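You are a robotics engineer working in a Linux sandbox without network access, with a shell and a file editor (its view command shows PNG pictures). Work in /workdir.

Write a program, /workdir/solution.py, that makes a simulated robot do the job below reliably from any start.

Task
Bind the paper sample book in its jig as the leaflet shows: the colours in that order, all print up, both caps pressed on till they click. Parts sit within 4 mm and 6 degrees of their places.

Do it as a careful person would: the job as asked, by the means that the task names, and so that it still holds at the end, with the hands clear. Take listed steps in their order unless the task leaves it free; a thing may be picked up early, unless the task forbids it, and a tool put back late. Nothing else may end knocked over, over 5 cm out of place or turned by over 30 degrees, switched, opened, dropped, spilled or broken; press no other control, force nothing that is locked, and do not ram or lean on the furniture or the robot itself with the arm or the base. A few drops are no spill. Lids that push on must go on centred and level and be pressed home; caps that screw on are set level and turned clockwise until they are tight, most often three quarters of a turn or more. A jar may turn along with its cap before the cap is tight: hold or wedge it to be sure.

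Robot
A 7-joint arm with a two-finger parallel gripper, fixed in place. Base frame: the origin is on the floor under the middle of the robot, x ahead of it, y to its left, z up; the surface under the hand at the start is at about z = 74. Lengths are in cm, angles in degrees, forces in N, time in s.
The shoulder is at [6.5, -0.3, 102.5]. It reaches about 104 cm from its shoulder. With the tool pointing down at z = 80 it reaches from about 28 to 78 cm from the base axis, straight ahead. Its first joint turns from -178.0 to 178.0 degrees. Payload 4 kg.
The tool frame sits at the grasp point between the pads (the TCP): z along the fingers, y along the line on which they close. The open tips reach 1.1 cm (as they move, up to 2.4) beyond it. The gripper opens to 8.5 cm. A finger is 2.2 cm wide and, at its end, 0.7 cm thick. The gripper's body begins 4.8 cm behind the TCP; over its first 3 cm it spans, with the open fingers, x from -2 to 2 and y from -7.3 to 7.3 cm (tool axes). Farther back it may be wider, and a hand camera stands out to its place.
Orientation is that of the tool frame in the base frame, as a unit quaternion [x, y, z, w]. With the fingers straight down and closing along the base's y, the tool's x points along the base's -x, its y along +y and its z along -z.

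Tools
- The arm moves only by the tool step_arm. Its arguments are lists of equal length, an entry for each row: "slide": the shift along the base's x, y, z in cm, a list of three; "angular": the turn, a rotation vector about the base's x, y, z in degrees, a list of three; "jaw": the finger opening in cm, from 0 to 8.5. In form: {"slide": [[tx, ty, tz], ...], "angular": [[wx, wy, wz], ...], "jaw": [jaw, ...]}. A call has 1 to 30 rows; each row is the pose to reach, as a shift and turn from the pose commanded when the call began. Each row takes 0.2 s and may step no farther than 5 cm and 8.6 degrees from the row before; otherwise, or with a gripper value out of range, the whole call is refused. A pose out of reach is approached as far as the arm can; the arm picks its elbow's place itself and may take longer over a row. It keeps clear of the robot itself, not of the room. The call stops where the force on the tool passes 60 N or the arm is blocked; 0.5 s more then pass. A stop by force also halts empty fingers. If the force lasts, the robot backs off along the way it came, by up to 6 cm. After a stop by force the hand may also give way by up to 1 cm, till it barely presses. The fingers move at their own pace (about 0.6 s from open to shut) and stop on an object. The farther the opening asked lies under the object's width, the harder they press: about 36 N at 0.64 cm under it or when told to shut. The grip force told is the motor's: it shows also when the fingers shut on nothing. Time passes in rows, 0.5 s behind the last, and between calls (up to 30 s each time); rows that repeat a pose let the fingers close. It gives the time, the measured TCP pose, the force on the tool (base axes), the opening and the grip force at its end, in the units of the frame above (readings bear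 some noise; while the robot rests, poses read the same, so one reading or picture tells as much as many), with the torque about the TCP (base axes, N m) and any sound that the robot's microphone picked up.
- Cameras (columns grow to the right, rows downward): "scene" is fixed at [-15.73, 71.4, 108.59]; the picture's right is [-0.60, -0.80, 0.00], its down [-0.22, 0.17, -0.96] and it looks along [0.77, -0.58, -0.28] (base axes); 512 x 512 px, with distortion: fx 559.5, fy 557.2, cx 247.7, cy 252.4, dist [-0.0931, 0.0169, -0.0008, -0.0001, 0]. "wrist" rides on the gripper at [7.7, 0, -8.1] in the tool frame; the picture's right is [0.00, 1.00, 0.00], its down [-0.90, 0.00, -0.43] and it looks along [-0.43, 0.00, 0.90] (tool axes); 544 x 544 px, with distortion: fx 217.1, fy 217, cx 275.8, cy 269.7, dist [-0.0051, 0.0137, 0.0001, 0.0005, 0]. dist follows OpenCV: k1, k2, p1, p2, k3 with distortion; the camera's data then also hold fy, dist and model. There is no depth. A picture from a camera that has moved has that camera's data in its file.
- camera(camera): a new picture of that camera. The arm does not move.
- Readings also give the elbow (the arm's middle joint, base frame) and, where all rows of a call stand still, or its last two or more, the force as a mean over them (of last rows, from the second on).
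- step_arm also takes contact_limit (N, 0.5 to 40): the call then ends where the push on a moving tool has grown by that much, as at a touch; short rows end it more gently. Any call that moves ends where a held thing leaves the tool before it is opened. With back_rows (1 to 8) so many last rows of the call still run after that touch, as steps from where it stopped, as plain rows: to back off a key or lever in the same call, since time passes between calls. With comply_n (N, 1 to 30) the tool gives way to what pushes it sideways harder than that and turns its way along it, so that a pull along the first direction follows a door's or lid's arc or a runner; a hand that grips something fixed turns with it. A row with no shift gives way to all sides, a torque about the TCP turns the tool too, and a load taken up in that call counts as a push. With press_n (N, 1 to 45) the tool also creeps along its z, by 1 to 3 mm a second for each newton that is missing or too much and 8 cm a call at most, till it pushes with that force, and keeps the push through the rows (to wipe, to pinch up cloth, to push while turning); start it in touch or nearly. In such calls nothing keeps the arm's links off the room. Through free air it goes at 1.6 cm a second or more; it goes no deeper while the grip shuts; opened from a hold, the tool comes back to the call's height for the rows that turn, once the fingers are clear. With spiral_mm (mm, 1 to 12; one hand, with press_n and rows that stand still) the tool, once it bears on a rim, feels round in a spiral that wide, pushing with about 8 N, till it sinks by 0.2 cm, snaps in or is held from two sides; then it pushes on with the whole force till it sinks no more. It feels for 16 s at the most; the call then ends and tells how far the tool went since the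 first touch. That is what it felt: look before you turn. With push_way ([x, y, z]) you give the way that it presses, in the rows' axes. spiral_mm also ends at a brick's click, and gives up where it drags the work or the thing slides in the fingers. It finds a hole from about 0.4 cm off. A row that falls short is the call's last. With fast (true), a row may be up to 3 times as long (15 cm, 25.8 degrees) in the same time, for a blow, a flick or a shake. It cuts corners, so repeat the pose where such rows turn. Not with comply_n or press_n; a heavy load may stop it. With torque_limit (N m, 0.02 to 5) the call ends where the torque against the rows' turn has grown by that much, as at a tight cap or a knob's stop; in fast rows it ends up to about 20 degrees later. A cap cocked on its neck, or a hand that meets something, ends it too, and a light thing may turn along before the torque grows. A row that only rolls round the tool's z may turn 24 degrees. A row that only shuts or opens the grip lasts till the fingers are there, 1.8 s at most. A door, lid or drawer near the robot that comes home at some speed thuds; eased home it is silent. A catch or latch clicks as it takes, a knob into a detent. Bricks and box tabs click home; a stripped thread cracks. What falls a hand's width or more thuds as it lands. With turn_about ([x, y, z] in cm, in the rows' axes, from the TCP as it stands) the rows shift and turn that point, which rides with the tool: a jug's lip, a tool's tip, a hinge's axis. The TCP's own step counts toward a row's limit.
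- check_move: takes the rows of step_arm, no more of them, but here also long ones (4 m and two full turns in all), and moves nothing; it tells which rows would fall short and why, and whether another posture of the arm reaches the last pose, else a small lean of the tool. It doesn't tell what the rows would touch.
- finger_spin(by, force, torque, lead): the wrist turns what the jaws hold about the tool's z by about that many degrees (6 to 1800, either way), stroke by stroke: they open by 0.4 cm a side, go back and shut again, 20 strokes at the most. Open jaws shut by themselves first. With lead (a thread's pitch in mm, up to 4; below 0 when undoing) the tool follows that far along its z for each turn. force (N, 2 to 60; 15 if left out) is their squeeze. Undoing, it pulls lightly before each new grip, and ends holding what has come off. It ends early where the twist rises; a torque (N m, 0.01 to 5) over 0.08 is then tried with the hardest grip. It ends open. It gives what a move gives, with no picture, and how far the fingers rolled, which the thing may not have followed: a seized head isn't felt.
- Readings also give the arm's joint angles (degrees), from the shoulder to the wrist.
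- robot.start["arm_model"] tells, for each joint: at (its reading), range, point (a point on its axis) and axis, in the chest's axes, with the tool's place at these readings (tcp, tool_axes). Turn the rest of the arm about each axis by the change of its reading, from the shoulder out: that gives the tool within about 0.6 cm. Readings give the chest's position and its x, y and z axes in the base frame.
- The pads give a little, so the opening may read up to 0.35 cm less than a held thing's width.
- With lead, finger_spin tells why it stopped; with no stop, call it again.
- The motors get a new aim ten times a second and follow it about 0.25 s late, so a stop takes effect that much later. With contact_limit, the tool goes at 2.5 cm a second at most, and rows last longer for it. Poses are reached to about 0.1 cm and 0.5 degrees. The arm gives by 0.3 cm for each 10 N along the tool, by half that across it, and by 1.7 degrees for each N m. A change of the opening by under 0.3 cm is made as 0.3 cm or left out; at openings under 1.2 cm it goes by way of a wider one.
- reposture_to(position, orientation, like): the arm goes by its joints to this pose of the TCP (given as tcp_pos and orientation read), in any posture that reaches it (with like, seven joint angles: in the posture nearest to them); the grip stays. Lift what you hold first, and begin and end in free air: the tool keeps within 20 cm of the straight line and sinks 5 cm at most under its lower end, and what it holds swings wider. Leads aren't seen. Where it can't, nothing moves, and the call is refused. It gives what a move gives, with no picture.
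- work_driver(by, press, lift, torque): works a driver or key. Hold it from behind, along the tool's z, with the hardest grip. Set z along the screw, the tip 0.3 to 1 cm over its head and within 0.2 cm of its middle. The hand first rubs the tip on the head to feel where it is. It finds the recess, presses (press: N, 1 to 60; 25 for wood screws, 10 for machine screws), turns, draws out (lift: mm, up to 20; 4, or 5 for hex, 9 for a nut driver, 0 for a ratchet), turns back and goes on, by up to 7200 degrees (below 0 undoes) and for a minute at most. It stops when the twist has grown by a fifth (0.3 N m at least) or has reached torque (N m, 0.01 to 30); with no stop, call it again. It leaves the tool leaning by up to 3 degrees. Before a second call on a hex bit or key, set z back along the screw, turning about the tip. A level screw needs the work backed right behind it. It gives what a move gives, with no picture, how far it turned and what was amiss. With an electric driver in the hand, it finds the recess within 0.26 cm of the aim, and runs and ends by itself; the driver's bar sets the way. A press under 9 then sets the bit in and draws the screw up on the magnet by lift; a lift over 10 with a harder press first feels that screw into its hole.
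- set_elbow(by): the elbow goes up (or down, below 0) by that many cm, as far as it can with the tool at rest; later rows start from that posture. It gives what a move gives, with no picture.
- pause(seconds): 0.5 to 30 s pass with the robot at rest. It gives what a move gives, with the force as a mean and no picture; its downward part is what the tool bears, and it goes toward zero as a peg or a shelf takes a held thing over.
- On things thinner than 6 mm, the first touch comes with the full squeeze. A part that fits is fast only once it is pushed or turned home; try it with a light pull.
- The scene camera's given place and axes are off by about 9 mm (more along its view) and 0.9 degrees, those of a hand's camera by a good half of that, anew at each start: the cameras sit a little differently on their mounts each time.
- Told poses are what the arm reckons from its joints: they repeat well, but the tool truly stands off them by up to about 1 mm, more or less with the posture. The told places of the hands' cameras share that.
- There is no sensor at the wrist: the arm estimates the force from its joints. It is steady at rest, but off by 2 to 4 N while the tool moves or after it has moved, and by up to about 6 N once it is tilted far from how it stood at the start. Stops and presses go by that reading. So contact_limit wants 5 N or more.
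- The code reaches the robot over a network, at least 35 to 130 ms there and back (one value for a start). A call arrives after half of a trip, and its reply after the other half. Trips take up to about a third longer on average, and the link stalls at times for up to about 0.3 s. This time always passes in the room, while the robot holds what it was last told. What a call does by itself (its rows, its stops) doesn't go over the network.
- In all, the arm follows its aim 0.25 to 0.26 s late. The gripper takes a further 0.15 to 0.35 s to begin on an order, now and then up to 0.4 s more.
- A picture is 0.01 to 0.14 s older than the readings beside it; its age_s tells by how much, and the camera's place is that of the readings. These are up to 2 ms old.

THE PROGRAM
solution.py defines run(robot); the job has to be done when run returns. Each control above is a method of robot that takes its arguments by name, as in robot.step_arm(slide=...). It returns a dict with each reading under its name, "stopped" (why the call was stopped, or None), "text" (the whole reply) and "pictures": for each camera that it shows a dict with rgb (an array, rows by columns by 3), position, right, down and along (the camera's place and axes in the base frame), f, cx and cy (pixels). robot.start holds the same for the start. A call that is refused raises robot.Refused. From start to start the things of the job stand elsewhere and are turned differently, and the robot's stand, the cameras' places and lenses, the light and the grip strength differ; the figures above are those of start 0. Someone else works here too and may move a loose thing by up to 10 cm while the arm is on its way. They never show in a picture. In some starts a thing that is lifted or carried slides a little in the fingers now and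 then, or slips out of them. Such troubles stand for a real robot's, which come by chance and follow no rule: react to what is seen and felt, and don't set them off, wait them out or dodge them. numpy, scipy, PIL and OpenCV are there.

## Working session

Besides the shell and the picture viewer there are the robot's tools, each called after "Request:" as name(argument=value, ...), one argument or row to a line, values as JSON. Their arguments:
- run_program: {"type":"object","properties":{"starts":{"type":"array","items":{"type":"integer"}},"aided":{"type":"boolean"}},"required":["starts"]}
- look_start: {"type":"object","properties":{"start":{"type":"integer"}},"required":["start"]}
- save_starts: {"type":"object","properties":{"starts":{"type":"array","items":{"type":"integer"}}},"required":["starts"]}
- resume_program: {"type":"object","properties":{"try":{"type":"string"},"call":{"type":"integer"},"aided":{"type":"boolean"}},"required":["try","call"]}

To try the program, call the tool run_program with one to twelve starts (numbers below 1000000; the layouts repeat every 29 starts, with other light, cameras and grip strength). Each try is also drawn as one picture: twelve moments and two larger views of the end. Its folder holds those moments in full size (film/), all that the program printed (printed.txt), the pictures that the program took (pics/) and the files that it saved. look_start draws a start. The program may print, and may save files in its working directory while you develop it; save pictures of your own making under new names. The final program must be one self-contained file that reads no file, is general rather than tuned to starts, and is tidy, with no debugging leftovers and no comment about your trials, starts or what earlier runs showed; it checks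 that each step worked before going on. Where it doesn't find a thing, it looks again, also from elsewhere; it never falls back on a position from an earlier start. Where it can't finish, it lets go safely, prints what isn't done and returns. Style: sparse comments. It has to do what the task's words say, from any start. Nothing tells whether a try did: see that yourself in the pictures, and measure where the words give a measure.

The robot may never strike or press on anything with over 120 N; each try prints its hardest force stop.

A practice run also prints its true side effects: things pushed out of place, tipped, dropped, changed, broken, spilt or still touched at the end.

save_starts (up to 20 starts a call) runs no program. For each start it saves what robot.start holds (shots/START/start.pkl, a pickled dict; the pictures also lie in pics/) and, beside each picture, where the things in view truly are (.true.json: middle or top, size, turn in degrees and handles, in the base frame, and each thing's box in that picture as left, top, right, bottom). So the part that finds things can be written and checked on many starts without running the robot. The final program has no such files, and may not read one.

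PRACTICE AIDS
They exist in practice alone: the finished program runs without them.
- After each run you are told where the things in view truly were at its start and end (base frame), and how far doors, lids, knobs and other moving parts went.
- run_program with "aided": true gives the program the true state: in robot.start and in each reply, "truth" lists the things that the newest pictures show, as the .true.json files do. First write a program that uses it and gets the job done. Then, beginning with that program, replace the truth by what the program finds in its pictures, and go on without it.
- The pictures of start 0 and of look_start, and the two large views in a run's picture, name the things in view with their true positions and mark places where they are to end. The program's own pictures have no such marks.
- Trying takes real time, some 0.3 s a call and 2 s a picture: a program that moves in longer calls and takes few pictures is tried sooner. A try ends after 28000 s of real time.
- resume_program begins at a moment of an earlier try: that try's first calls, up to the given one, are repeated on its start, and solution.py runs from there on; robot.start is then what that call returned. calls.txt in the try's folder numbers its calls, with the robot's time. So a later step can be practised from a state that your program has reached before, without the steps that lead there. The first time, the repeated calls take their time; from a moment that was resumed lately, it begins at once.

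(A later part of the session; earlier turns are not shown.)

```bash
cd /workdir && cat src/a_head.py src/f_parts.py
```

```text
"""Binds the paper sample book: posts into the jig, ten leaves over them, two caps on top.

Lengths are in cm, angles in degrees. A pose is a pair (position, rotation matrix).
"""
from contextlib import suppress
from dataclasses import dataclass
from itertools import product

import cv2
import numpy as np
from scipy.ndimage import gaussian_filter1d
from scipy.optimize import least_squares
from scipy.spatial.transform import Rotation

# The leaflet's order, from the bottom up, with each leaf's colour beside the tray's wood.
LEAVES = {
    'grey': (0.85, 0.88, 0.97), 'purple': (0.86, 0.66, 1.31), 'blue': (0.55, 0.91, 1.56),
    'green': (0.55, 1.04, 0.72), 'yellow': (1.33, 1.38, 0.67), 'orange': (1.29, 0.92, 0.51),
    'red': (1.21, 0.46, 0.49), 'pink': (1.34, 0.98, 1.32), 'white': (1.42, 1.56, 1.84),
    'black': (0.39, 0.42, 0.49)}
WOOD = np.array([1.12, 1.0, 0.83])

BENCH_Z = 74.0
HOLE_X, HOLE_Y = 5.55, 1.7
POST_LENGTH, POST_RADIUS, TIP_RADIUS = 7.6, 0.3, 0.2
HEAD_RADIUS, HEAD_HEIGHT = 0.8, 0.6
CAP_RADIUS, CAP_HEIGHT = 0.8, 1.2
CAMERA_AT = np.array([7.7, 0.0, -8.1])
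UP = np.array([0.0, 0.0, 1.0])
ATTEMPTS = 14


@dataclass(frozen=True)
class Plate:
    """A box with its origin in the middle of its top; its two holes, if any, are at the +x end."""
    length: float
    width: float
    height: float
    hole: float = 0.0
    round: bool = False


PAD = Plate(13.5, 5.6, 0.7, 0.36)
BOARD = Plate(13.5, 5.6, 0.3, 0.36)
JIG = Plate(18.0, 9.0, 2.2, 0.86)
TRAY = Plate(84.0, 32.0, 1.2)
RAIL = Plate(0.7, 9.5, 0.7)
HOLDER = Plate(2.8, 2.8, 0.7)
LEAFLET_ZONE = Plate(84.0, 20.0, 27.0)
RAIL_X, SOCKET_DEPTH = 3.7, 0.6
HOLES = np.array([[HOLE_X, HOLE_Y, 0.0], [HOLE_X, -HOLE_Y, 0.0]])


class Trouble(Exception):
    """A step did not work."""


class Slipped(Trouble):
    """The held part left the fingers."""


class OutOfReach(Trouble):
    """The arm fell short of a pose."""


def best_of(fits):
    """The best of (pose, score) pairs."""
    return max(fits, key=lambda found: found[1])


def cheapest_first(options):
    return sorted(options, key=lambda option: option[0])


def plate_of(name):
    return BOARD if name in ('grey', 'black') else PAD


def unit(v):
    return v / np.linalg.norm(v, axis=-1, keepdims=True)


def turn(degrees):
    return cv2.Rodrigues(np.radians(np.array(degrees, float)))[0]


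def squared(R):
    """The rotation matrix nearest to R."""
    return Rotation.from_matrix(R).as_matrix()


def turn_of(R):
    return Rotation.from_matrix(R).as_rotvec(degrees=True)


def heading(yaw):
    return np.array([np.cos(np.radians(yaw)), np.sin(np.radians(yaw)), 0.0])


def yaw_of(v):
    return np.degrees(np.arctan2(v[1], v[0]))


def wrap(angle):
    return (angle + 180) % 360 - 180


def at_height(p, z):
    return np.array([p[0], p[1], z])


def gap(a, b):
    return np.hypot(a[0] - b[0], a[1] - b[1])


def level(p):
    return p, np.eye(3)


def raised(pose, by):
    return pose[0] + by * UP, pose[1]


def compose(a, b):
    return a[0] + a[1] @ b[0], a[1] @ b[1]


def inverse(pose):
    return -pose[1].T @ pose[0], pose[1].T


def spot(pose, x=0.0, y=0.0, z=0.0):
    return pose[0] + pose[1] @ [x, y, z]


def covers(plate, pose, p, margin=0.0):
    x, y, _ = spot(inverse(pose), *p)
    return abs(x) < plate.length / 2 + margin and abs(y) < plate.width / 2 + margin


def angle_between(a, b):
    return np.degrees(np.arccos(np.clip(unit(a) @ unit(b), -1, 1)))


def rings(*radii):
    """Level offsets to try one after another, the nearest first."""
    return [np.zeros(3)] + [r * heading(yaw) for n, r in enumerate(radii) for yaw in range(0, 360, 60 // (n + 1))]


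def tool_yaw(R):
    return yaw_of(np.cross(UP, R[:, 1]))


def tool_axes(yaw, tilt=0.0):
    """Fingers down with the camera on the side of yaw; a positive tilt raises the camera."""
    return turn([0, 0, yaw]) @ turn([0, -tilt, 0]) @ np.diag([1.0, -1.0, -1.0])


def tip_reach(opening):
    return np.interp(opening, [0, 1.7, 2.5, 4.0, 5.65, 7.05, 8.5], [2.45, 2.46, 2.42, 2.29, 2.02, 1.67, 1.13])



def hand_points(opening, shut):
    """Points all over the hand and its camera, in the tool frame, from the one opening to the other."""
    finger = ((0, 0), (0.35, 0), (0.7, 0), (0, 0.8), (0.85, 0.8), (0, 1.6), (1.0, 1.6),
              (1.3, 2.6), (1.8, 3.6), (2.6, 4.6))
    points = [(x, side * (width / 2 + out), tip_reach(width) - back) for width in (opening, shut) for side in (-1, 1)
              for x in np.linspace(-1.1, 1.1, 4) for out, back in finger]
    points += [(x, y * (opening / 3 + span), z) for x in (-2, 0, 2) for y in np.linspace(-1, 1, 9)
               for span, z in ((3.6, -3), (4.6, -3.9))]
    points += [(x, y, -4.8) for x in (-2, 0, 2) for y in np.linspace(-7.3, 7.3, 15)]
    points += [(*(4.6 * heading(a))[:2], -z) for a in range(0, 360, 20) for z in range(9, 34, 2)]
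    points += [(x, y, z) for x in (5, 7, 9.3) for y in np.linspace(-6, 6, 11) for z in (-7.5, -10.5)]
    return np.array(points)


def pad_middle(tilt, depth, opening):
    """Where the fingers bear on a thing, in the tool frame, if their lowest corner is depth under that."""
    sin, cos = abs(np.sin(np.radians(tilt))) + 1e-9, np.cos(np.radians(tilt))
    across = min(depth / sin, 2.2)
    back = (2 * depth - across * sin) / cos / 2
    return np.array([np.sign(tilt) * (across / 2 - 1.1), 0, tip_reach(opening) - back])


def fingertip_z(tool, opening):
    return min(spot(tool, x, 0, tip_reach(opening))[2] for x in (-1.1, 1.1))


def grip_at(point, R, local):
    return point - R @ local, R


def corners_of(length, width, bottom, top):
    return np.array(list(product((-length / 2, length / 2), (-width / 2, width / 2), (bottom, top))))


class Part:
    """A thing to be handled. pose is where it was last seen; sure is whether it should still be there.

    sway and play bound a fit on the bench and in the fingers; slides are the (ahead, down, pitch) tried after a slip.
    corners are those of a box round it, and top is where a finger may bear on it as it lies.
    """
    squeeze, least_share, bloom = 0.0, 0.5, 0.3

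    def __init__(self, name):
        self.name, self.pose, self.hint = name, None, None
        self.sure = self.in_hand = self.fitted = False

    def channel(self, pose):
        return by_hue_first

    def fit(self, views, pose, sigma, spans, **options):
        return fit_pose(views, self.outline, pose, sigma, spans,
                        channel=self.channel(pose), bloom=self.bloom, **options)

    def firm(self, grip):
        return grip

    def gripped(self, held):
        return held[0] * [1, 0, 1], held[1]


class Leaf(Part):
    bloom = 1e-3
    width, squeeze, openings = PAD.width, PAD.width - 0.8, (7.2, 6.5)
    corners = corners_of(PAD.length, PAD.width, -PAD.height, 0)
    sway, play, least_share = (0.5, 0.5, 0.15, 1, 0.6, 4), (0.5, 0.2, 0.3, 1, 4, 1), 0.68
    slides = [(x, z, pitch) for x in (-0.6, 0, 0.6) for z in (0, 0.4, 0.8, 1.2) for pitch in (-12, -6, 0, 6, 12)]

    def __init__(self, name):
        super().__init__(name)
        self.plate, self.tint, self.contrast, self.stuck = plate_of(name), None, None, False

    @property
    def top(self):
        """A leaf that leans sideways jams on its foot unless it is drawn by its upper edge."""
        return spot(self.pose, 0, np.clip(5 * self.pose[1][2, 1], -1.2, 1.2))

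    def channel(self, pose):
        return None

    def outline(self, pose, view):
        return plate_outline(self.plate, pose, view)

    def boxes(self):
        return [(self.plate, self.pose)]

    def grips(self, yaws, tilts):
        """(cost, tool pose) for grips across the width; at yaw 0 the camera is over the holes."""
        deepest = self.plate.height + 0.4
        for yaw, tilt in product(yaws, tilts):
            R, skew = self.pose[1] @ tool_axes(yaw, tilt), abs(yaw - 180 * round(yaw / 180))
            for depth in deepest + np.array([0.2] * (tilt > 25) + [0, -0.18, -0.33, -0.46, -0.58]):
                for x in np.linspace(-3.5, 3.5, 15):
                    cost = abs(tilt) / 12 + abs(x) / 2 + 6 * (deepest - depth) + skew / 2.5
                    yield cost, grip_at(spot(self.pose, x), R, pad_middle(tilt, depth, self.width))

    def firm(self, grip):
        """Fingertips that cannot get below the leaf have to bear on what it lies on, or they ride up over its edges."""
        short = fingertip_z(grip, self.width) + self.plate.height
        return raised(grip, -(short + 0.18) * (short > 0))

    def gripped(self, held):
        """The closing fingers square the leaf between them."""
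        pivot = np.array([0, 0, tip_reach(self.width) - 0.7])
        side = held[1][:, 1] * np.sign(held[1][1, 1])
        square = turn(np.degrees(np.cross(side, [0, 1, 0])))
        return super().gripped((pivot + square @ (held[0] - pivot), square @ held[1]))


class Post(Part):
    width, openings = 2 * POST_RADIUS, (2.6, 1.8)
    corners = corners_of(2 * HEAD_RADIUS, 2 * HEAD_RADIUS, 0, POST_LENGTH)
    sway, play = (0.15, 0.15, 0.03, 0.5, 0.5, 1e-2), (0.05, 0.1, 0.03, 0.5, 2, 1e-2)
    slides = [(0, 0, pitch) for pitch in range(-16, 17, 2)]

    @property
    def standing(self):
        return self.pose[1][2, 2] > 0.9

    @property
    def top(self):
        return spot(self.pose, z=HEAD_HEIGHT / 2) + HEAD_RADIUS * UP

    def channel(self, pose):
        """In the plain picture, the edges of a lying post are lost in its shadow."""
        return by_hue_first if self.in_hand or pose[1][2, 2] > 0.9 else by_hue

    def outline(self, pose, view):
        return post_outline(pose, view, sunk=pose[1][2, 2] > 0.9 and not self.in_hand)

    def boxes(self):
        return [(Plate(0.7, 0.7, 0, round=self.standing), (spot(self.pose, z=z) + 0.3 * UP, np.eye(3)))
                for z in np.linspace(0, POST_LENGTH - 0.3, 8)]

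    def grips(self, azimuth, tilts):
        """(cost, tool pose) for grips on the shaft; tilts are those for a lying post, the best first."""
        if self.standing:
            point = spot(self.pose, z=POST_LENGTH - 1.5)
            for swing, tilt in product(range(-135, 136, 15), (0, 12, 24, 36)):
                R = tool_axes(azimuth + swing, tilt)
                yield abs(swing) / 60 + tilt / 12, grip_at(point, R, pad_middle(tilt, 1.4, self.width))
            return
        for way, tilt, z, depth in product((-1, 1), tilts, (2.2, 3, 4, 5, 6), (0.55, 0.43, 0.32, 0.22)):
            R = tool_axes(yaw_of(way * self.pose[1][:, 2]), tilt)
            cost = tilts.index(tilt) / 2 + abs(z - 4) / 3 + 0.6 / depth ** 1.5
            yield cost, grip_at(spot(self.pose, z=z), R, pad_middle(tilt, depth, self.width))


class Cap(Part):
    width, openings = CAP_RADIUS + CAP_HEIGHT / 2, (3.2, 2.4)
    corners = corners_of(2 * CAP_RADIUS, 2 * CAP_RADIUS, -CAP_HEIGHT / 2, CAP_HEIGHT / 2)
    sway, play = (0.2, 0.2, 0.02, 1, 1, 1e-2), (0.1, 0.1, 0.02, 0.1, 1, 1e-2)
    slides = []

    @property
    def upright(self):
        return self.pose[1][2, 2] > 0.8

    @property
    def top(self):
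        return self.pose[0] + CAP_RADIUS * UP

    def outline(self, pose, view):
        return cap_outline(pose, view)

    def boxes(self):
        size = 2 * (CAP_RADIUS if abs(self.pose[1][2, 2]) > 0.9 else 1.0)
        return [(Plate(size, size, 0, round=True), (self.pose[0] + 0.7 * UP, np.eye(3)))]

    def fit(self, views, pose, sigma, spans, **options):
        """Shadows and highlights hide parts of a cap's outline, in hue others than in the plain picture."""
        plain = super().fit(views, pose, sigma, spans, **options)
        hue = fit_pose(views, self.outline, pose, sigma, spans, channel=by_hue, bloom=self.bloom, **options)
        pose = hue[0] if hue[1] > plain[1] + 0.1 else plain[0]
        return pose, (plain[1] + hue[1]) / 2 * any(stands_out(view, pose[0]) for view in views)

    def grips(self, azimuth, tilts, any_way=False):
        """(cost, tool pose); with any_way, a lying cap may also be taken off its middle or by its ends."""
        axis = self.pose[1][:, 2]
        if abs(axis[2]) < 0.6:
            yaws = [(6 * (swing % 180 > 0), yaw_of(axis) + swing) for swing in range(0, 360, 90 if any_way else 180)]
            depths, shifts = (0.6, 0.45), (0, 0.3, 0.6, 0.9) if any_way else (0,)
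        else:
            yaws, depths, shifts = [(0, azimuth + swing) for swing in range(-165, 181, 15)], (0.42, 0.3), (0, 0.35, 0.6)
        for (cost, yaw), tilt, depth, shift in product(yaws, tilts, depths, shifts):
            cost += abs(wrap(yaw - azimuth)) / 120 + abs(tilt - tilts[0]) / 15 + 2 * shift - 4 * depth
            for x in {shift, -shift} if tilt == 0 or shift == 0 or (any_way and shift < 0.7) else ():
                point = self.pose[0] + x * heading(yaw)
                yield cost, grip_at(point, tool_axes(yaw, tilt), pad_middle(tilt, depth, self.width))
```

```bash
cd /workdir && cat src/d_arm.py; cat exp/near.py; cat mi.sh mk.sh mkres.py t61.py lg.sh
```

```text
WRIST, REACH = 30.95, 72.3


class Kinematics:
    def __init__(self, start):
        model = start['arm_model']
        self.at = np.array(model['at'], float)
        self.low, self.high = np.array(model['range'], float).T
        self.point = np.array(model['point'], float) + start['chest position']
        self.axis = unit(np.array(model['axis'], float))
        self.tcp = np.array(model['tcp'], float) + start['chest position']
        self.axes = squared(np.array(model['tool_axes'], float).T)
        self.shoulder = at_height(self.point[0], self.point[1][2])

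    def forward(self, q):
        R, t, points, axes = np.eye(3), np.zeros(3), [], []
        for axis, point, angle in zip(self.axis, self.point, q - self.at):
            points.append(R @ point + t)
            axes.append(R @ axis)
            step = turn(axis * angle)
            t, R = t + R @ (point - step @ point), R @ step
        return R @ self.tcp + t, R @ self.axes, np.array(points), np.array(axes)

    def solve(self, p, R, q):
        free = [0, 1, 3, 4, 5, 6]
        for _ in range(40):
            tcp, tool, points, axes = self.forward(q)
            error = np.r_[p - tcp, 30 * cv2.Rodrigues(R @ tool.T)[0].ravel()]
            if np.abs(error).max() < 0.01:
                return wrap(q)
            J = np.c_[np.cross(axes, tcp - points), 30 * axes].T[:, free]
            step = np.degrees(np.linalg.solve(J.T @ J + 0.5 * np.eye(6), J.T @ error))
            q[free] += step * min(1, 25 / np.abs(step).max())
        return None

    def posture(self, p, R):
        """An elbow-up posture for the pose, clear of the joints' ends, or None."""
        azimuth = yaw_of(p - WRIST * R[:, 2] - self.shoulder)
        roll = np.degrees(np.arctan2(-R[0, 1], R[1, 1])) - azimuth + 180
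        for swing in (0, 20, -20, 40, -40, 60, -60, 80, -80):
            q = self.solve(p, R, np.array([azimuth + swing / 2, 35, swing, 75, 0, 70, roll], float))
            if q is None and swing == 0:
                return None
            if q is not None and q[3] > 13 and np.all((q > self.low + 12) & (q < self.high - 12)):
                return q
        return None


class Arm:
    """Keeps track of the commanded pose (p, R), which the rows of a call start from."""

    def __init__(self, robot):
        self.robot, self.reading = robot, robot.start
        self.kinematics = Kinematics(robot.start)
        self.p, self.R = self.pose
        self.jaw = 8.5
        self.lens, self.gains = np.zeros(9), np.ones(3)
        self.clicked = False

    @property
    def pose(self):
        return np.array(self.reading['tcp_pos'], float), Rotation.from_quat(self.reading['orientation']).as_matrix()

    @property
    def opening(self):
        return self.reading['gripper_width']

    def wrist(self, p, R):
        return p - WRIST * R[:, 2] - self.kinematics.shoulder

    def azimuth(self, p):
        return yaw_of(p - self.kinematics.shoulder)

    def within(self, p, R, spare=0.0):
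        return np.linalg.norm(self.wrist(p, R)) < REACH + 0.5 - spare

    def reaches(self, p, R, spare=0.0):
        return self.within(p, R, spare) and self.kinematics.posture(p, R) is not None

    def drawn_in(self, p, R):
        """p, shifted level towards the base as far as the arm's reach demands."""
        wrist = self.wrist(p, R)
        most = np.sqrt(max(REACH ** 2 - wrist[2] ** 2, 1))
        return p - at_height(wrist, 0) * max(0, 1 - most / np.hypot(*wrist[:2]))

    def order(self, control, **arguments):
        try:
            self.reading = getattr(self.robot, control)(**arguments)
        except self.robot.Refused as refusal:
            raise Trouble(f'the robot refused a move ({refusal})') from refusal

    def follow(self, poses, jaw=None, **options):
        """Runs through the poses, a row each. Returns False where a touch that was asked for ends it."""
        self.jaw = self.jaw if jaw is None else jaw
        size = 30 if np.allclose(poses[0][1], poses[-1][1], atol=0.2) and len(poses) <= 30 else 24
        for first in range(0, len(poses), size):
            rows = poses[first:first + size]
            self.order('step_arm', slide=[(p - self.p).tolist() for p, _ in rows], jaw=[float(self.jaw)] * len(rows),
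                       angular=[turn_of(R @ self.R.T).tolist() for _, R in rows], **options)
            text, stopped = self.reading['text'], self.reading['stopped']
            heard = ' '.join(line for line in text.splitlines() if line.startswith('heard'))
            self.clicked |= 'snap' in heard or 'click' in heard
            self.p, self.R = self.pose if stopped or 'out of reach' in text else rows[-1]
            if stopped and 'left the tool' in stopped:
                raise Slipped('it slipped out of the fingers')
            if stopped and options:
                return False
            if stopped:
                raise Trouble(f'the arm was stopped ({stopped})')
            if np.linalg.norm(self.p - rows[-1][0]) > 1 or np.linalg.norm(turn_of(self.R @ rows[-1][1].T)) > 4:
                raise OutOfReach('the arm does not reach there')
        return True

    def move(self, p=None, R=None, jaw=None, pace=3.0, hold=1, **options):
        """Moves in a straight line, by pace cm a row."""
        shift = np.zeros(3) if p is None else p - self.p
        swing = np.zeros(3) if R is None else turn_of(R @ self.R.T)
        count = max(1, int(np.ceil(max(np.linalg.norm(shift) / pace, np.linalg.norm(swing) / 7))))
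        shares = np.r_[np.arange(1, count + 1) / count, np.ones(hold)]
        return self.follow([(self.p + s * shift, turn(s * swing) @ self.R) for s in shares], jaw, **options)

    def settle(self, p, R, point):
        """Goes to the pose and takes out what remains of the error at a point of the tool frame."""
        self.move(p, R, pace=1.0)
        for _ in range(3):
            error = spot((p, R), *point) - spot(self.pose, *point)
            if np.hypot(*error[:2]) < 0.03:
                break
            self.move(self.p + 0.8 * at_height(error, 0))

    def touch(self, z, pace=0.25, force=6):
        """Goes down until z. Tells whether it met something on the way."""
        return not self.move(at_height(self.p, z), pace=pace, contact_limit=force)

    def press(self, force):
        """Pushes down on what the tool touches. The way slants inward, as the loaded arm gives outward."""
        self.move(self.p - 3.5 * UP - 0.6 * heading(self.azimuth(self.p)), pace=0.15, contact_limit=force)

    def grip(self, jaw):
        self.move(jaw=jaw, hold=3)

    def rise(self, z, pace=3.0):
        """Goes straight up to z, or as straight as the reach allows."""
        if z > self.p[2] + 0.05:
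            heights = np.linspace(self.p[2], z, int((z - self.p[2]) / pace) + 2)[1:]
            self.follow([(self.drawn_in(at_height(self.p, h), self.R), self.R) for h in np.r_[heights, z]])

    def unwind(self):
        """Goes by the joints to a plain posture high over the bench, out of any that is twisted."""
        with suppress(OutOfReach):
            self.rise(self.p[2] + 7)
        azimuth = float(np.clip(self.azimuth(self.p), -30, 75))
        p = at_height(self.kinematics.shoulder + 48 * heading(azimuth), BENCH_Z + 34)
        self.order('reposture_to', position=p.tolist(), like=[azimuth, 20, 0, 80, 0, 80, 0],
                   orientation=Rotation.from_matrix(tool_axes(azimuth)).as_quat().tolist())
        self.p, self.R = self.pose

    def withdraw(self, z):
        try:
            self.rise(z)
        except OutOfReach:
            self.unwind()

    def arc(self, p, R):
        """The rows of a way round the base on which the last joint stays off its ends."""
        ends = []
        for at, axes in ((self.p, self.R), (p, R)):
            wrist, yaw = self.wrist(at, axes), tool_yaw(axes)
            azimuth = yaw_of(wrist)
            ends.append([np.hypot(*wrist[:2]), azimuth, at[2], wrap(yaw - azimuth), turn([0, 0, -yaw]) @ axes])
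        (*start, lean), (*end, last_lean) = ends
        start[3] += 360 * round((self.reading['joint angles'][6] - start[3]) / 360)
        end[3] = min((r for r in end[3] + np.array([-360, 0, 360]) if abs(r) < 190), key=lambda r: abs(r - start[3]))
        tip = turn_of(last_lean @ lean.T)

        def pose_at(share):
            radius, azimuth, z, roll = np.add(start, share * np.subtract(end, start))
            axes = turn([0, 0, azimuth + roll]) @ turn(share * tip) @ lean
            at = at_height(self.kinematics.shoulder + radius * heading(azimuth) + WRIST * axes[:, 2], z)
            return self.drawn_in(at, axes), axes

        for count in range(1, 200):
            poses = [pose_at(share) for share in np.linspace(0, 1, count + 1)]
            if all(np.linalg.norm(b[0] - a[0]) < 3.5 and np.linalg.norm(turn_of(b[1] @ a[1].T)) < 7
                   for a, b in zip(poses, poses[1:])):
                return poses[1:] + poses[-1:]

    def travel(self, p, R, safe_z, jaw=None):
        """Goes to the pose with the TCP at safe_z or higher on the way across."""
        self.withdraw(safe_z)
        if abs(self.reading['joint angles'][4]) > 135 or self.reading['joint angles'][5] < -20:
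            with suppress(Trouble):
                self.unwind()
        over = at_height(p, max(p[2], safe_z))
        try:
            self.follow(self.arc(over, R), jaw)
        except OutOfReach:
            self.unwind()
            self.follow(self.arc(over, R), jaw)
        if p[2] < safe_z - 0.05:
            self.move(self.drawn_in(p, R))

    def look(self, blinds):
        picture = self.robot.camera(camera='wrist')['pictures']['wrist']
        return View(picture, self.lens, self.gains, self.pose, self.opening, blinds)

class Done(Exception): pass
_follow, _plans = Arm.follow, {}
def follow(self, poses, jaw=None, **options):
    spy = self.robot; job = spy.job; part = job and job.part
    if isinstance(part, KINDS) and not options and jaw is None and abs(self.opening - part.width) < 0.4:
        if part.name not in _plans:
            rng = spy.rng
            _plans[part.name] = (rng.uniform(0.2, 2.6), rng.uniform(0.4, 1.7)) if rng.random() < 0.3 else (rng.uniform(2.5, 12), 99)
        plan = _plans[part.name]
        if plan and all(p.fitted for p in job.bench.parts[:job.bench.parts.index(part)]):
            b = job.bench
            goal = b.jig[0] if isinstance(part, Leaf) else b.socket((b.caps if isinstance(part, Cap) else b.posts).index(part))
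            at = [compose(t, job.held)[0] for t in poses]
            under = part.plate.height if isinstance(part, Leaf) else 0.6
            hits = [i for i, p in enumerate(at) if gap(p, goal) < plan[0] and p[2] - under < b.tip_z + plan[1]]
            if hits:
                _plans[part.name] = None
                k, old = max(hits[0] - 1, 0), self.jaw
                if k: _follow(self, poses[:k])
                with suppress(Trouble): _follow(self, (poses[k:] + poses[-1:] * 3)[:3], part.width + 1.0)
                with suppress(Trouble): _follow(self, [(self.p, self.R)] * 3, old)
                print('INJECTED', part.name, np.round(plan, 1), at[hits[0]] - goal)
                raise Slipped('dropped on purpose')
    return _follow(self, poses, jaw, **options)
Arm.follow = follow
KINDS = (Leaf,)
def EXPERIMENT(job):
    see_to = job.see_to
    def until(part):
        if isinstance(part, Cap) and Cap not in KINDS: raise Done
        see_to(part)
    job.see_to = until
    with suppress(Done): job.bind()
#!/bin/bash
# mi.sh exp/inj.py : full run with an insert
cd /workdir; python3 -c "
import sys
open('exp/_r.py','w').write(open('exp/full.py').read().replace('#INSERT',open('$1').read()))"; ./mk.sh exp/_r.py
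#!/bin/bash
# usage: mk.sh experiment.py   -> solution.py = sources + hook + experiment
cd /workdir; cat src/[a-y]_*.py dev_hook.py "$1" > solution.py; python3 -m py_compile solution.py
"""mkres.py run pic 'part name' [exp]: dev solution that resumes an unaided try at the camera call of that picture, in recover(part)."""
import os, sys, pickle, subprocess, io, contextlib
from off import *
run, pic, name = sys.argv[1], int(sys.argv[2]), sys.argv[3]
with contextlib.redirect_stdout(io.StringIO()):
    b = bench(run); b.locate_jig()
b.arm.goto(pic)
call = [int(l.split()[0]) for l in open(f'runs/{run}/calls.txt') if 'camera' in l][b.arm.i]
vs = [view(f, 8.5, b.arm.lens, b.arm.gains) for f in b.arm.fs[:19]]
for l in b.leaves:
    v = min((v for v in vs if S.in_sight(v, l.plate, l.pose)), key=lambda v: np.linalg.norm(v.p - l.pose[0]))
    l.tint, l.contrast = S.tint_of(v, l.pose), 0.5 if l.name == 'black' else 0.12 if l.name == 'grey' else 0.2
for p in b.parts:
    if p.name == name: p.pose = S.level(np.array(eval(os.environ['AT'])) if 'AT' in os.environ else b.jig[0]); break
    p.fitted = p.sure = True
    if isinstance(p, S.Post): p.pose = S.level(b.socket(b.posts.index(p)) - 0.6 * S.UP)
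    elif isinstance(p, S.Leaf): p.pose = (S.at_height(b.jig[0], b.book_z), b.jig[1])
    elif isinstance(p, S.Cap): p.pose = S.level(b.tips[b.caps.index(p)])
v = b.arm.look()
state = dict(gains=b.arm.gains, lens=b.arm.lens, floor=b.floor, tray=b.tray, jig=b.jig, slots=b.slots, holders=b.holders,
             parts=[(p.pose, p.sure, p.fitted) for p in b.parts], tints=[l.tint for l in b.leaves], contrasts=[l.contrast for l in b.leaves],
             last=name, hints=[None] * 14, p=v.tool[0], R=v.tool[1], jaw=8.5)
ins = f'RESUME = {pickle.dumps(state)!r}\n' + f'''
class Done(Exception): pass
def EXPERIMENT(job):
    job.arm.move(hold=1); job.arm.p, job.arm.R = job.arm.pose
    see_to, first = job.see_to, []
    def once(part):
        first.append(part)
        if len(first) == 1: raise Trouble('resumed')
        if first[0].fitted and job.bench.parts.index(part) > job.bench.parts.index(first[0]): raise Done
        see_to(part)
    job.see_to = once
    with suppress(Done): job.bind()
''' + (open(sys.argv[4]).read() if len(sys.argv) > 4 else '')
open('exp/_r.py', 'w').write(open('exp/full.py').read().replace('#INSERT', ins))
subprocess.run(['./mk.sh', 'exp/_r.py']); print('resume at call', call - 1)
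from off import *
import pickle, time, types
def snapview(run, n, st):
    d = pickle.load(open(f'runs/{run}/snap_{n:03d}.pkl', 'rb')); L = d['last']
    tool = np.array(L['tcp_pos'], float), S.Rotation.from_quat(L['orientation']).as_matrix()
    return S.View(d['pictures']['wrist'], st['lens'], st['gains'], tool, L['gripper_width'], ())
def load(run, name=None):
    st = pickle.load(open(f'runs/{run}/state.pkl', 'rb'))
    if name is not None: st = st['states'][name][1]
    b = S.Bench(types.SimpleNamespace(azimuth=lambda p: S.yaw_of(p - np.array([6.5, -0.3, 0]))))
    b.floor, b.tray, b.jig, b.slots, b.holders = (st[k] for k in ('floor', 'tray', 'jig', 'slots', 'holders'))
    for part, (pose, sure, fitted) in zip(b.parts, st['parts']): part.pose, part.sure, part.fitted = pose, sure, fitted
    for l, t in zip(b.leaves, st['tints']): l.tint = t
    return b, st
if __name__ == '__main__':
    b, st = load('049_start7')
    views = [snapview('049_start7', n, st) for n in (56, 57, 58)]
    for v in views: v.blinds = b.blinds
    b.views_of = lambda *a: list(views); b.view_facing = lambda *a: views[1]
    t = time.time(); print(b.measure_leaf(b.leaves[0], S.at_height(b.jig[0], 78)), time.time() - t)
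    b, st = load('049_start6', 'pink'); print(b.jig[0], b.tips)
    import re
    n = None; seen = 0
    for l in open('runs/049_start6/log.txt'):
        m = re.match(r'\[\d+\] snap (\d+)', l)
        if m: n = int(m[1])
        if l.startswith('pink: the posts'): seen = 1
        if seen and l.startswith('jig share'): break
    views = [snapview('049_start6', k, st) for k in (n - 2, n - 1, n)]
    for v in views: v.blinds = b.blinds
    b.views_of = lambda *a: list(views)
    t = time.time(); b.locate_jig(); print(b.jig[0], S.yaw_of(b.jig[1][:, 0]), b.tips, time.time() - t)
#!/bin/bash
# lg.sh run 'from-pattern' nlines
awk -v p="$2" 'f||index($0,p){f=1;print}' runs/$1/log.txt | head -${3:-60} | sed -E "s/ M \[[^]]*\]//; s/step //; s/stopped in row ([0-9]+): the force on the tool ch.*/STOP \1/; s/'contact_limit'/cl/" | awk '/^\[[0-9]+\] snap/{printf "s%s ", $3; next}{print}' | cut -c1-${4:-170}
```

```bash
cd /workdir && cat ver.py | head -40; (timeout 200 python3 ver.py /tmp/v1.png 046_start151:59.8,30.1,11 046_start152:60.4,24.3,-167 046_start153:47.7,23.3,-133 046_start154:68.5,29.1,-135 046_start155:46.1,27.2,8 046_start156:40.2,23.3,-90 & timeout 200 python3 ver.py /tmp/v2.png 046_start158:54.0,15.8,63 046_start159:67.1,34.3,86 046_start160:54.5,9.6,138 046_start161:44.4,18.4,53 046_start175:68.2,18.9,-137 & wait)
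```

```text
"""ver.py out run:x,y,yaw ... : the book's top, rectified, each time the hand leaves the jig."""
import sys, glob, json, numpy as np, cv2
rows = []
for arg in sys.argv[2:]:
    run, xy = arg.split(':'); x, y, yaw = map(float, xy.split(','))
    fs = sorted(glob.glob(f'runs/{run}/pics/*_wrist.png'), key=lambda f: int(f.split('/')[-1].split('_')[0]))
    cams = []
    last = None
    for f in fs:
        try: last = json.load(open(f[:-3] + 'json'))
        except FileNotFoundError: pass
        cams.append(last)
    c, s = np.cos(np.radians(yaw)), np.sin(np.radians(yaw))
    def chart(i, z):
        d = cams[i]; p = np.array(d['position']); R = np.array([d['right'], d['down'], d['along']])
        u, v = np.meshgrid(np.arange(-4, 4, 1 / 13), np.arange(8, -8, -1 / 13))
        P = np.stack([x + c * v + s * u, y + s * v - c * u, z + 0 * u], -1)
        L = (P - p) @ R.T
        uv = np.array([d['cx'], d['cy']]) + d['f'] * L[..., :2] / L[..., 2:]
        return cv2.remap(cv2.imread(fs[i]), uv.astype(np.float32), None, cv2.INTER_LINEAR)
    near = [c_ is not None and np.hypot(c_['position'][0] - x, c_['position'][1] - y) < 17 and c_['position'][2] < 103 for c_ in cams]
    tiles = []
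    for i in range(3, len(fs)):
        # a leaf is looked at over the posts, on them, and once more from higher up after it is let go
        z = [cams[j]['position'][2] for j in (i - 2, i - 1, i)]
        if all(near[i - 2:i + 1]) and z[1] < z[0] - 1 and z[2] > z[0] + 0.5 and np.abs(np.array(cams[i]['along']) - cams[i - 1]['along']).max() < 0.03:
            t = chart(i, min(77.7 + 0.68 * len(tiles), 83.5)); cv2.putText(t, fs[i].split('/')[-1][:-10], (2, 12), 0, 0.4, (0, 0, 255)); tiles.append(t)
    tiles = tiles[:13] + [chart(len(fs) - 1, 83.5)]
    print(run, len(tiles))
    row = np.hstack(tiles[:14] + [np.zeros_like(tiles[0])] * max(0, 14 - len(tiles))); cv2.putText(row, run[-3:], (row.shape[1] - 60, 100), 0, 0.7, (255, 255, 255)); rows.append(row)
cv2.imwrite(sys.argv[1], np.vstack(rows))
046_start158 12
046_start159 11
046_start160 11
046_start161 13
046_start175 13
046_start151 12
046_start152 11
046_start153 12
046_start154 12
046_start155 13
046_start156 12
```

```bash
cd /workdir && for d in runs/046_start*; do echo "== $d"; cat $d/printed.txt; done; cat ver2.py; grep -n "open(\|pickle\|print(" solution.py
```

```text
== runs/046_start149
orange: it slipped out of the fingers
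orange: it is not where it was
orange: it is not where it was
orange: it is not where it was
orange: it is not where it was
orange: the orange leaf is not on the posts
orange: it is not where it was
orange: it is not where it was
orange: it is not where it was
orange: it is not where it was
orange: it is not where it was
orange: it is not where it was
orange: the orange leaf is not on the posts
orange: it is not where it was
Gave up: it is not where it was. Not done: orange, red, pink, white, black, first cap, second cap.
== runs/046_start151
The book is bound.
== runs/046_start152
The book is bound.
== runs/046_start153
The book is bound.
== runs/046_start154
The book is bound.
== runs/046_start155
The book is bound.
== runs/046_start156
The book is bound.
== runs/046_start158
The book is bound.
== runs/046_start159
The book is bound.
== runs/046_start160
pink: it slipped out of the fingers
pink: it slipped out of the fingers
The book is bound.
== runs/046_start161
The book is bound.
== runs/046_start175
The book is bound.
"""ver2.py out run:x,y,yaw,z,first,last ... : all near views of the book's top in a range of pictures."""
import sys, glob, json, numpy as np, cv2
rows = []
for arg in sys.argv[2:]:
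    run, v = arg.split(':'); x, y, yaw, z, a, b = map(float, v.split(','))
    fs = sorted(glob.glob(f'runs/{run}/pics/*_wrist.png'), key=lambda f: int(f.split('/')[-1].split('_')[0]))
    c, s = np.cos(np.radians(yaw)), np.sin(np.radians(yaw)); tiles = []; d = None
    for f in fs:
        try: d = json.load(open(f[:-3] + 'json'))
        except FileNotFoundError: pass
        n = int(f.split('/')[-1].split('_')[0])
        if not a <= n <= b: continue
        p = np.array(d['position']); R = np.array([d['right'], d['down'], d['along']])
        u, v = np.meshgrid(np.arange(-4, 4, 1 / 13), np.arange(8, -8, -1 / 13))
        P = np.stack([x + c * v + s * u, y + s * v - c * u, z + 0 * u], -1)
        L = (P - p) @ R.T
        uv = np.array([d['cx'], d['cy']]) + d['f'] * L[..., :2] / L[..., 2:]
        t = cv2.remap(cv2.imread(f), uv.astype(np.float32), None, cv2.INTER_LINEAR)
        cv2.putText(t, str(n), (2, 12), 0, 0.4, (0, 0, 255)); tiles.append(t)
    tiles = tiles[-14:]
    rows.append(np.hstack(tiles + [np.zeros_like(tiles[0])] * (14 - len(tiles))))
cv2.imwrite(sys.argv[1], np.vstack(rows))
2126:                print(f'{part.name}: {trouble}')
2144:        print(f'Gave up: {error}. Not done: {undone}.')
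2146:        print('The book is bound.')
```

View /tmp/v1.png

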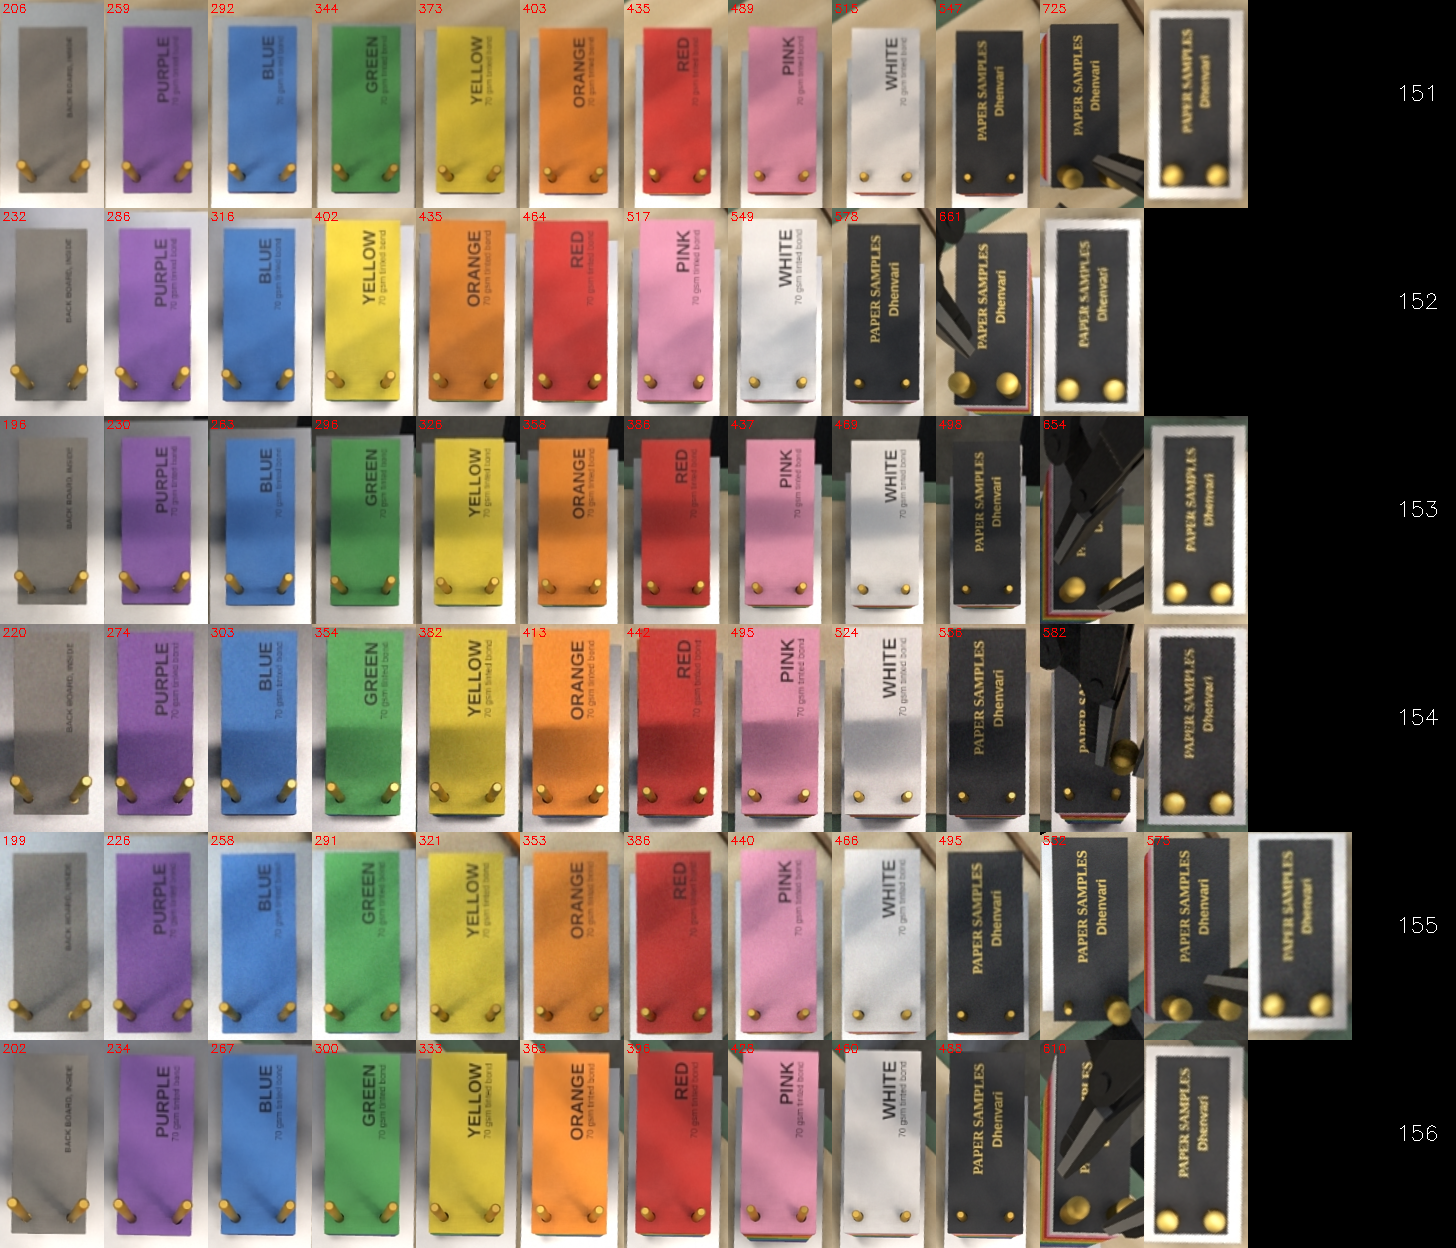

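View /tmp/v2.png

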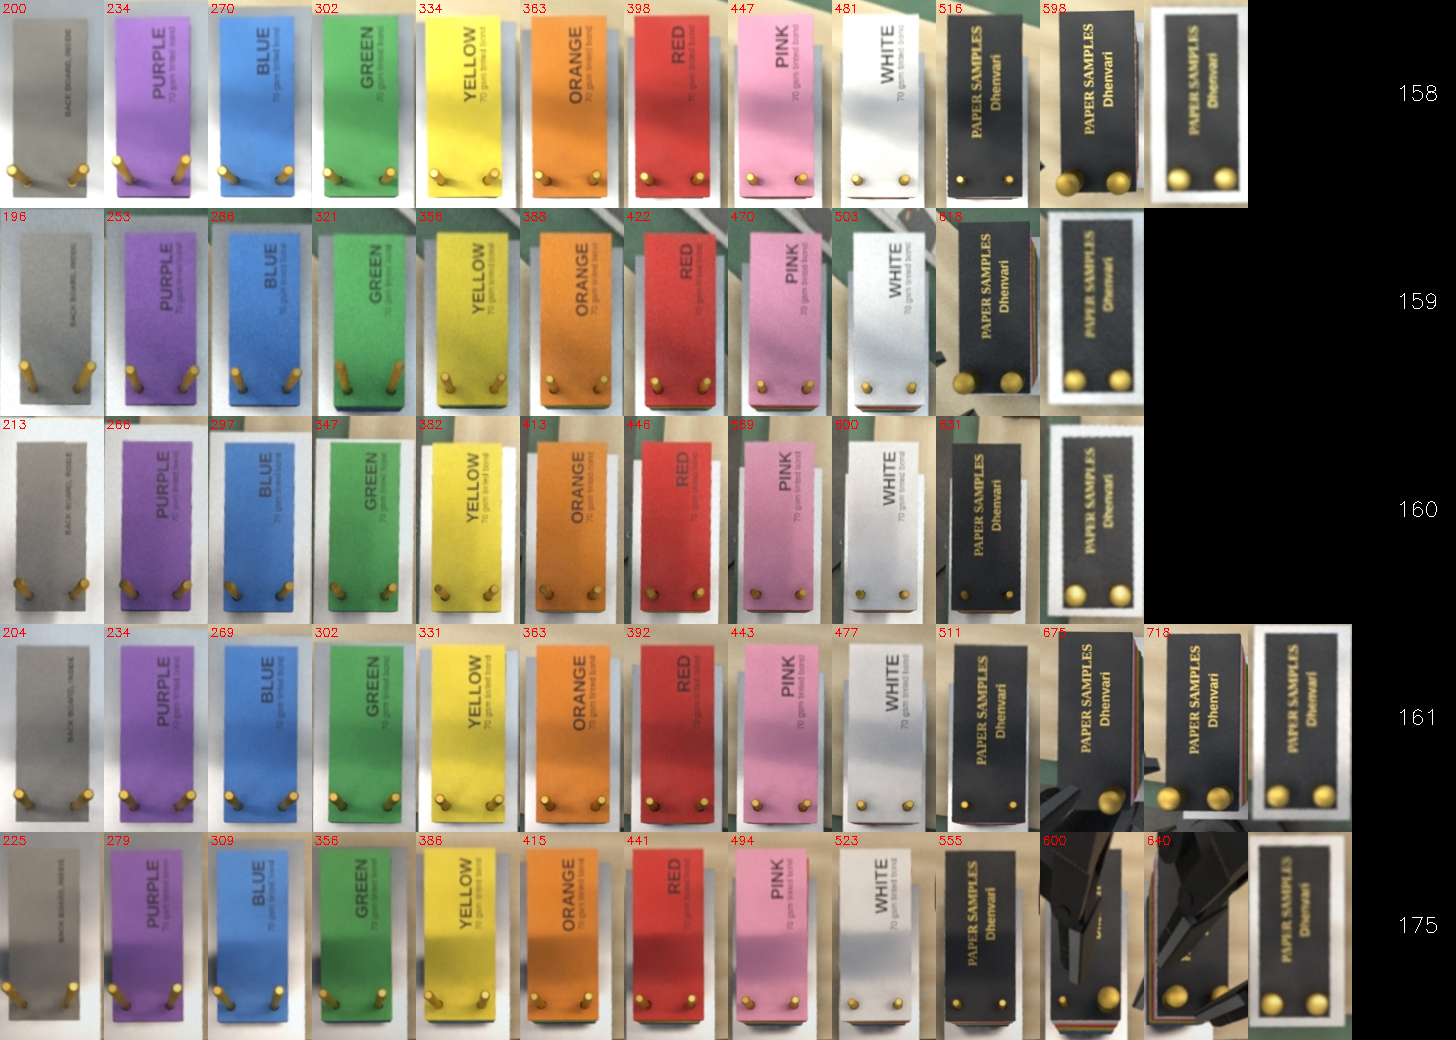

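```bash
cd /workdir && python3 ver2.py /tmp/v3.png 046_start152:60.4,24.3,-167,79.6,345,400 && cmp solution.py final_v5.py && python3 -m py_compile solution.py && echo "solution.py is the tested build" && ls runs/046_start152 | head
```

```text
solution.py is the tested build
calls.txt
film
film.png
pics
printed.txt
solution.py
```

View /tmp/v3.png

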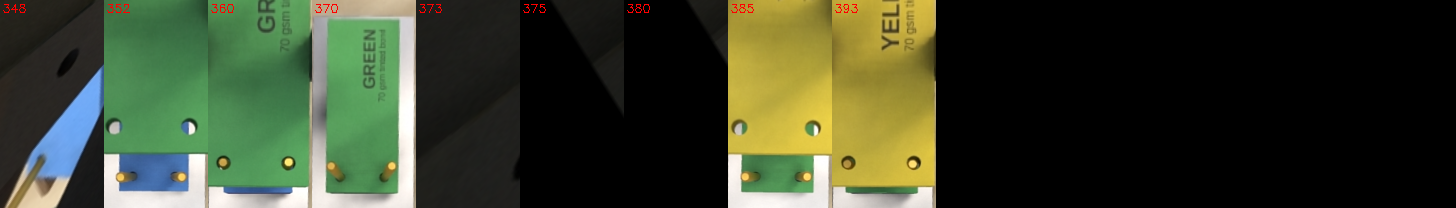

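```bash
cd /workdir && for d in runs/046_start*; do cmp $d/solution.py solution.py && echo "$d identical"; done
```

```text
runs/046_start149 identical
runs/046_start151 identical
runs/046_start152 identical
runs/046_start153 identical
runs/046_start154 identical
runs/046_start155 identical
runs/046_start156 identical
runs/046_start158 identical
runs/046_start159 identical
runs/046_start160 identical
runs/046_start161 identical
runs/046_start175 identical
```

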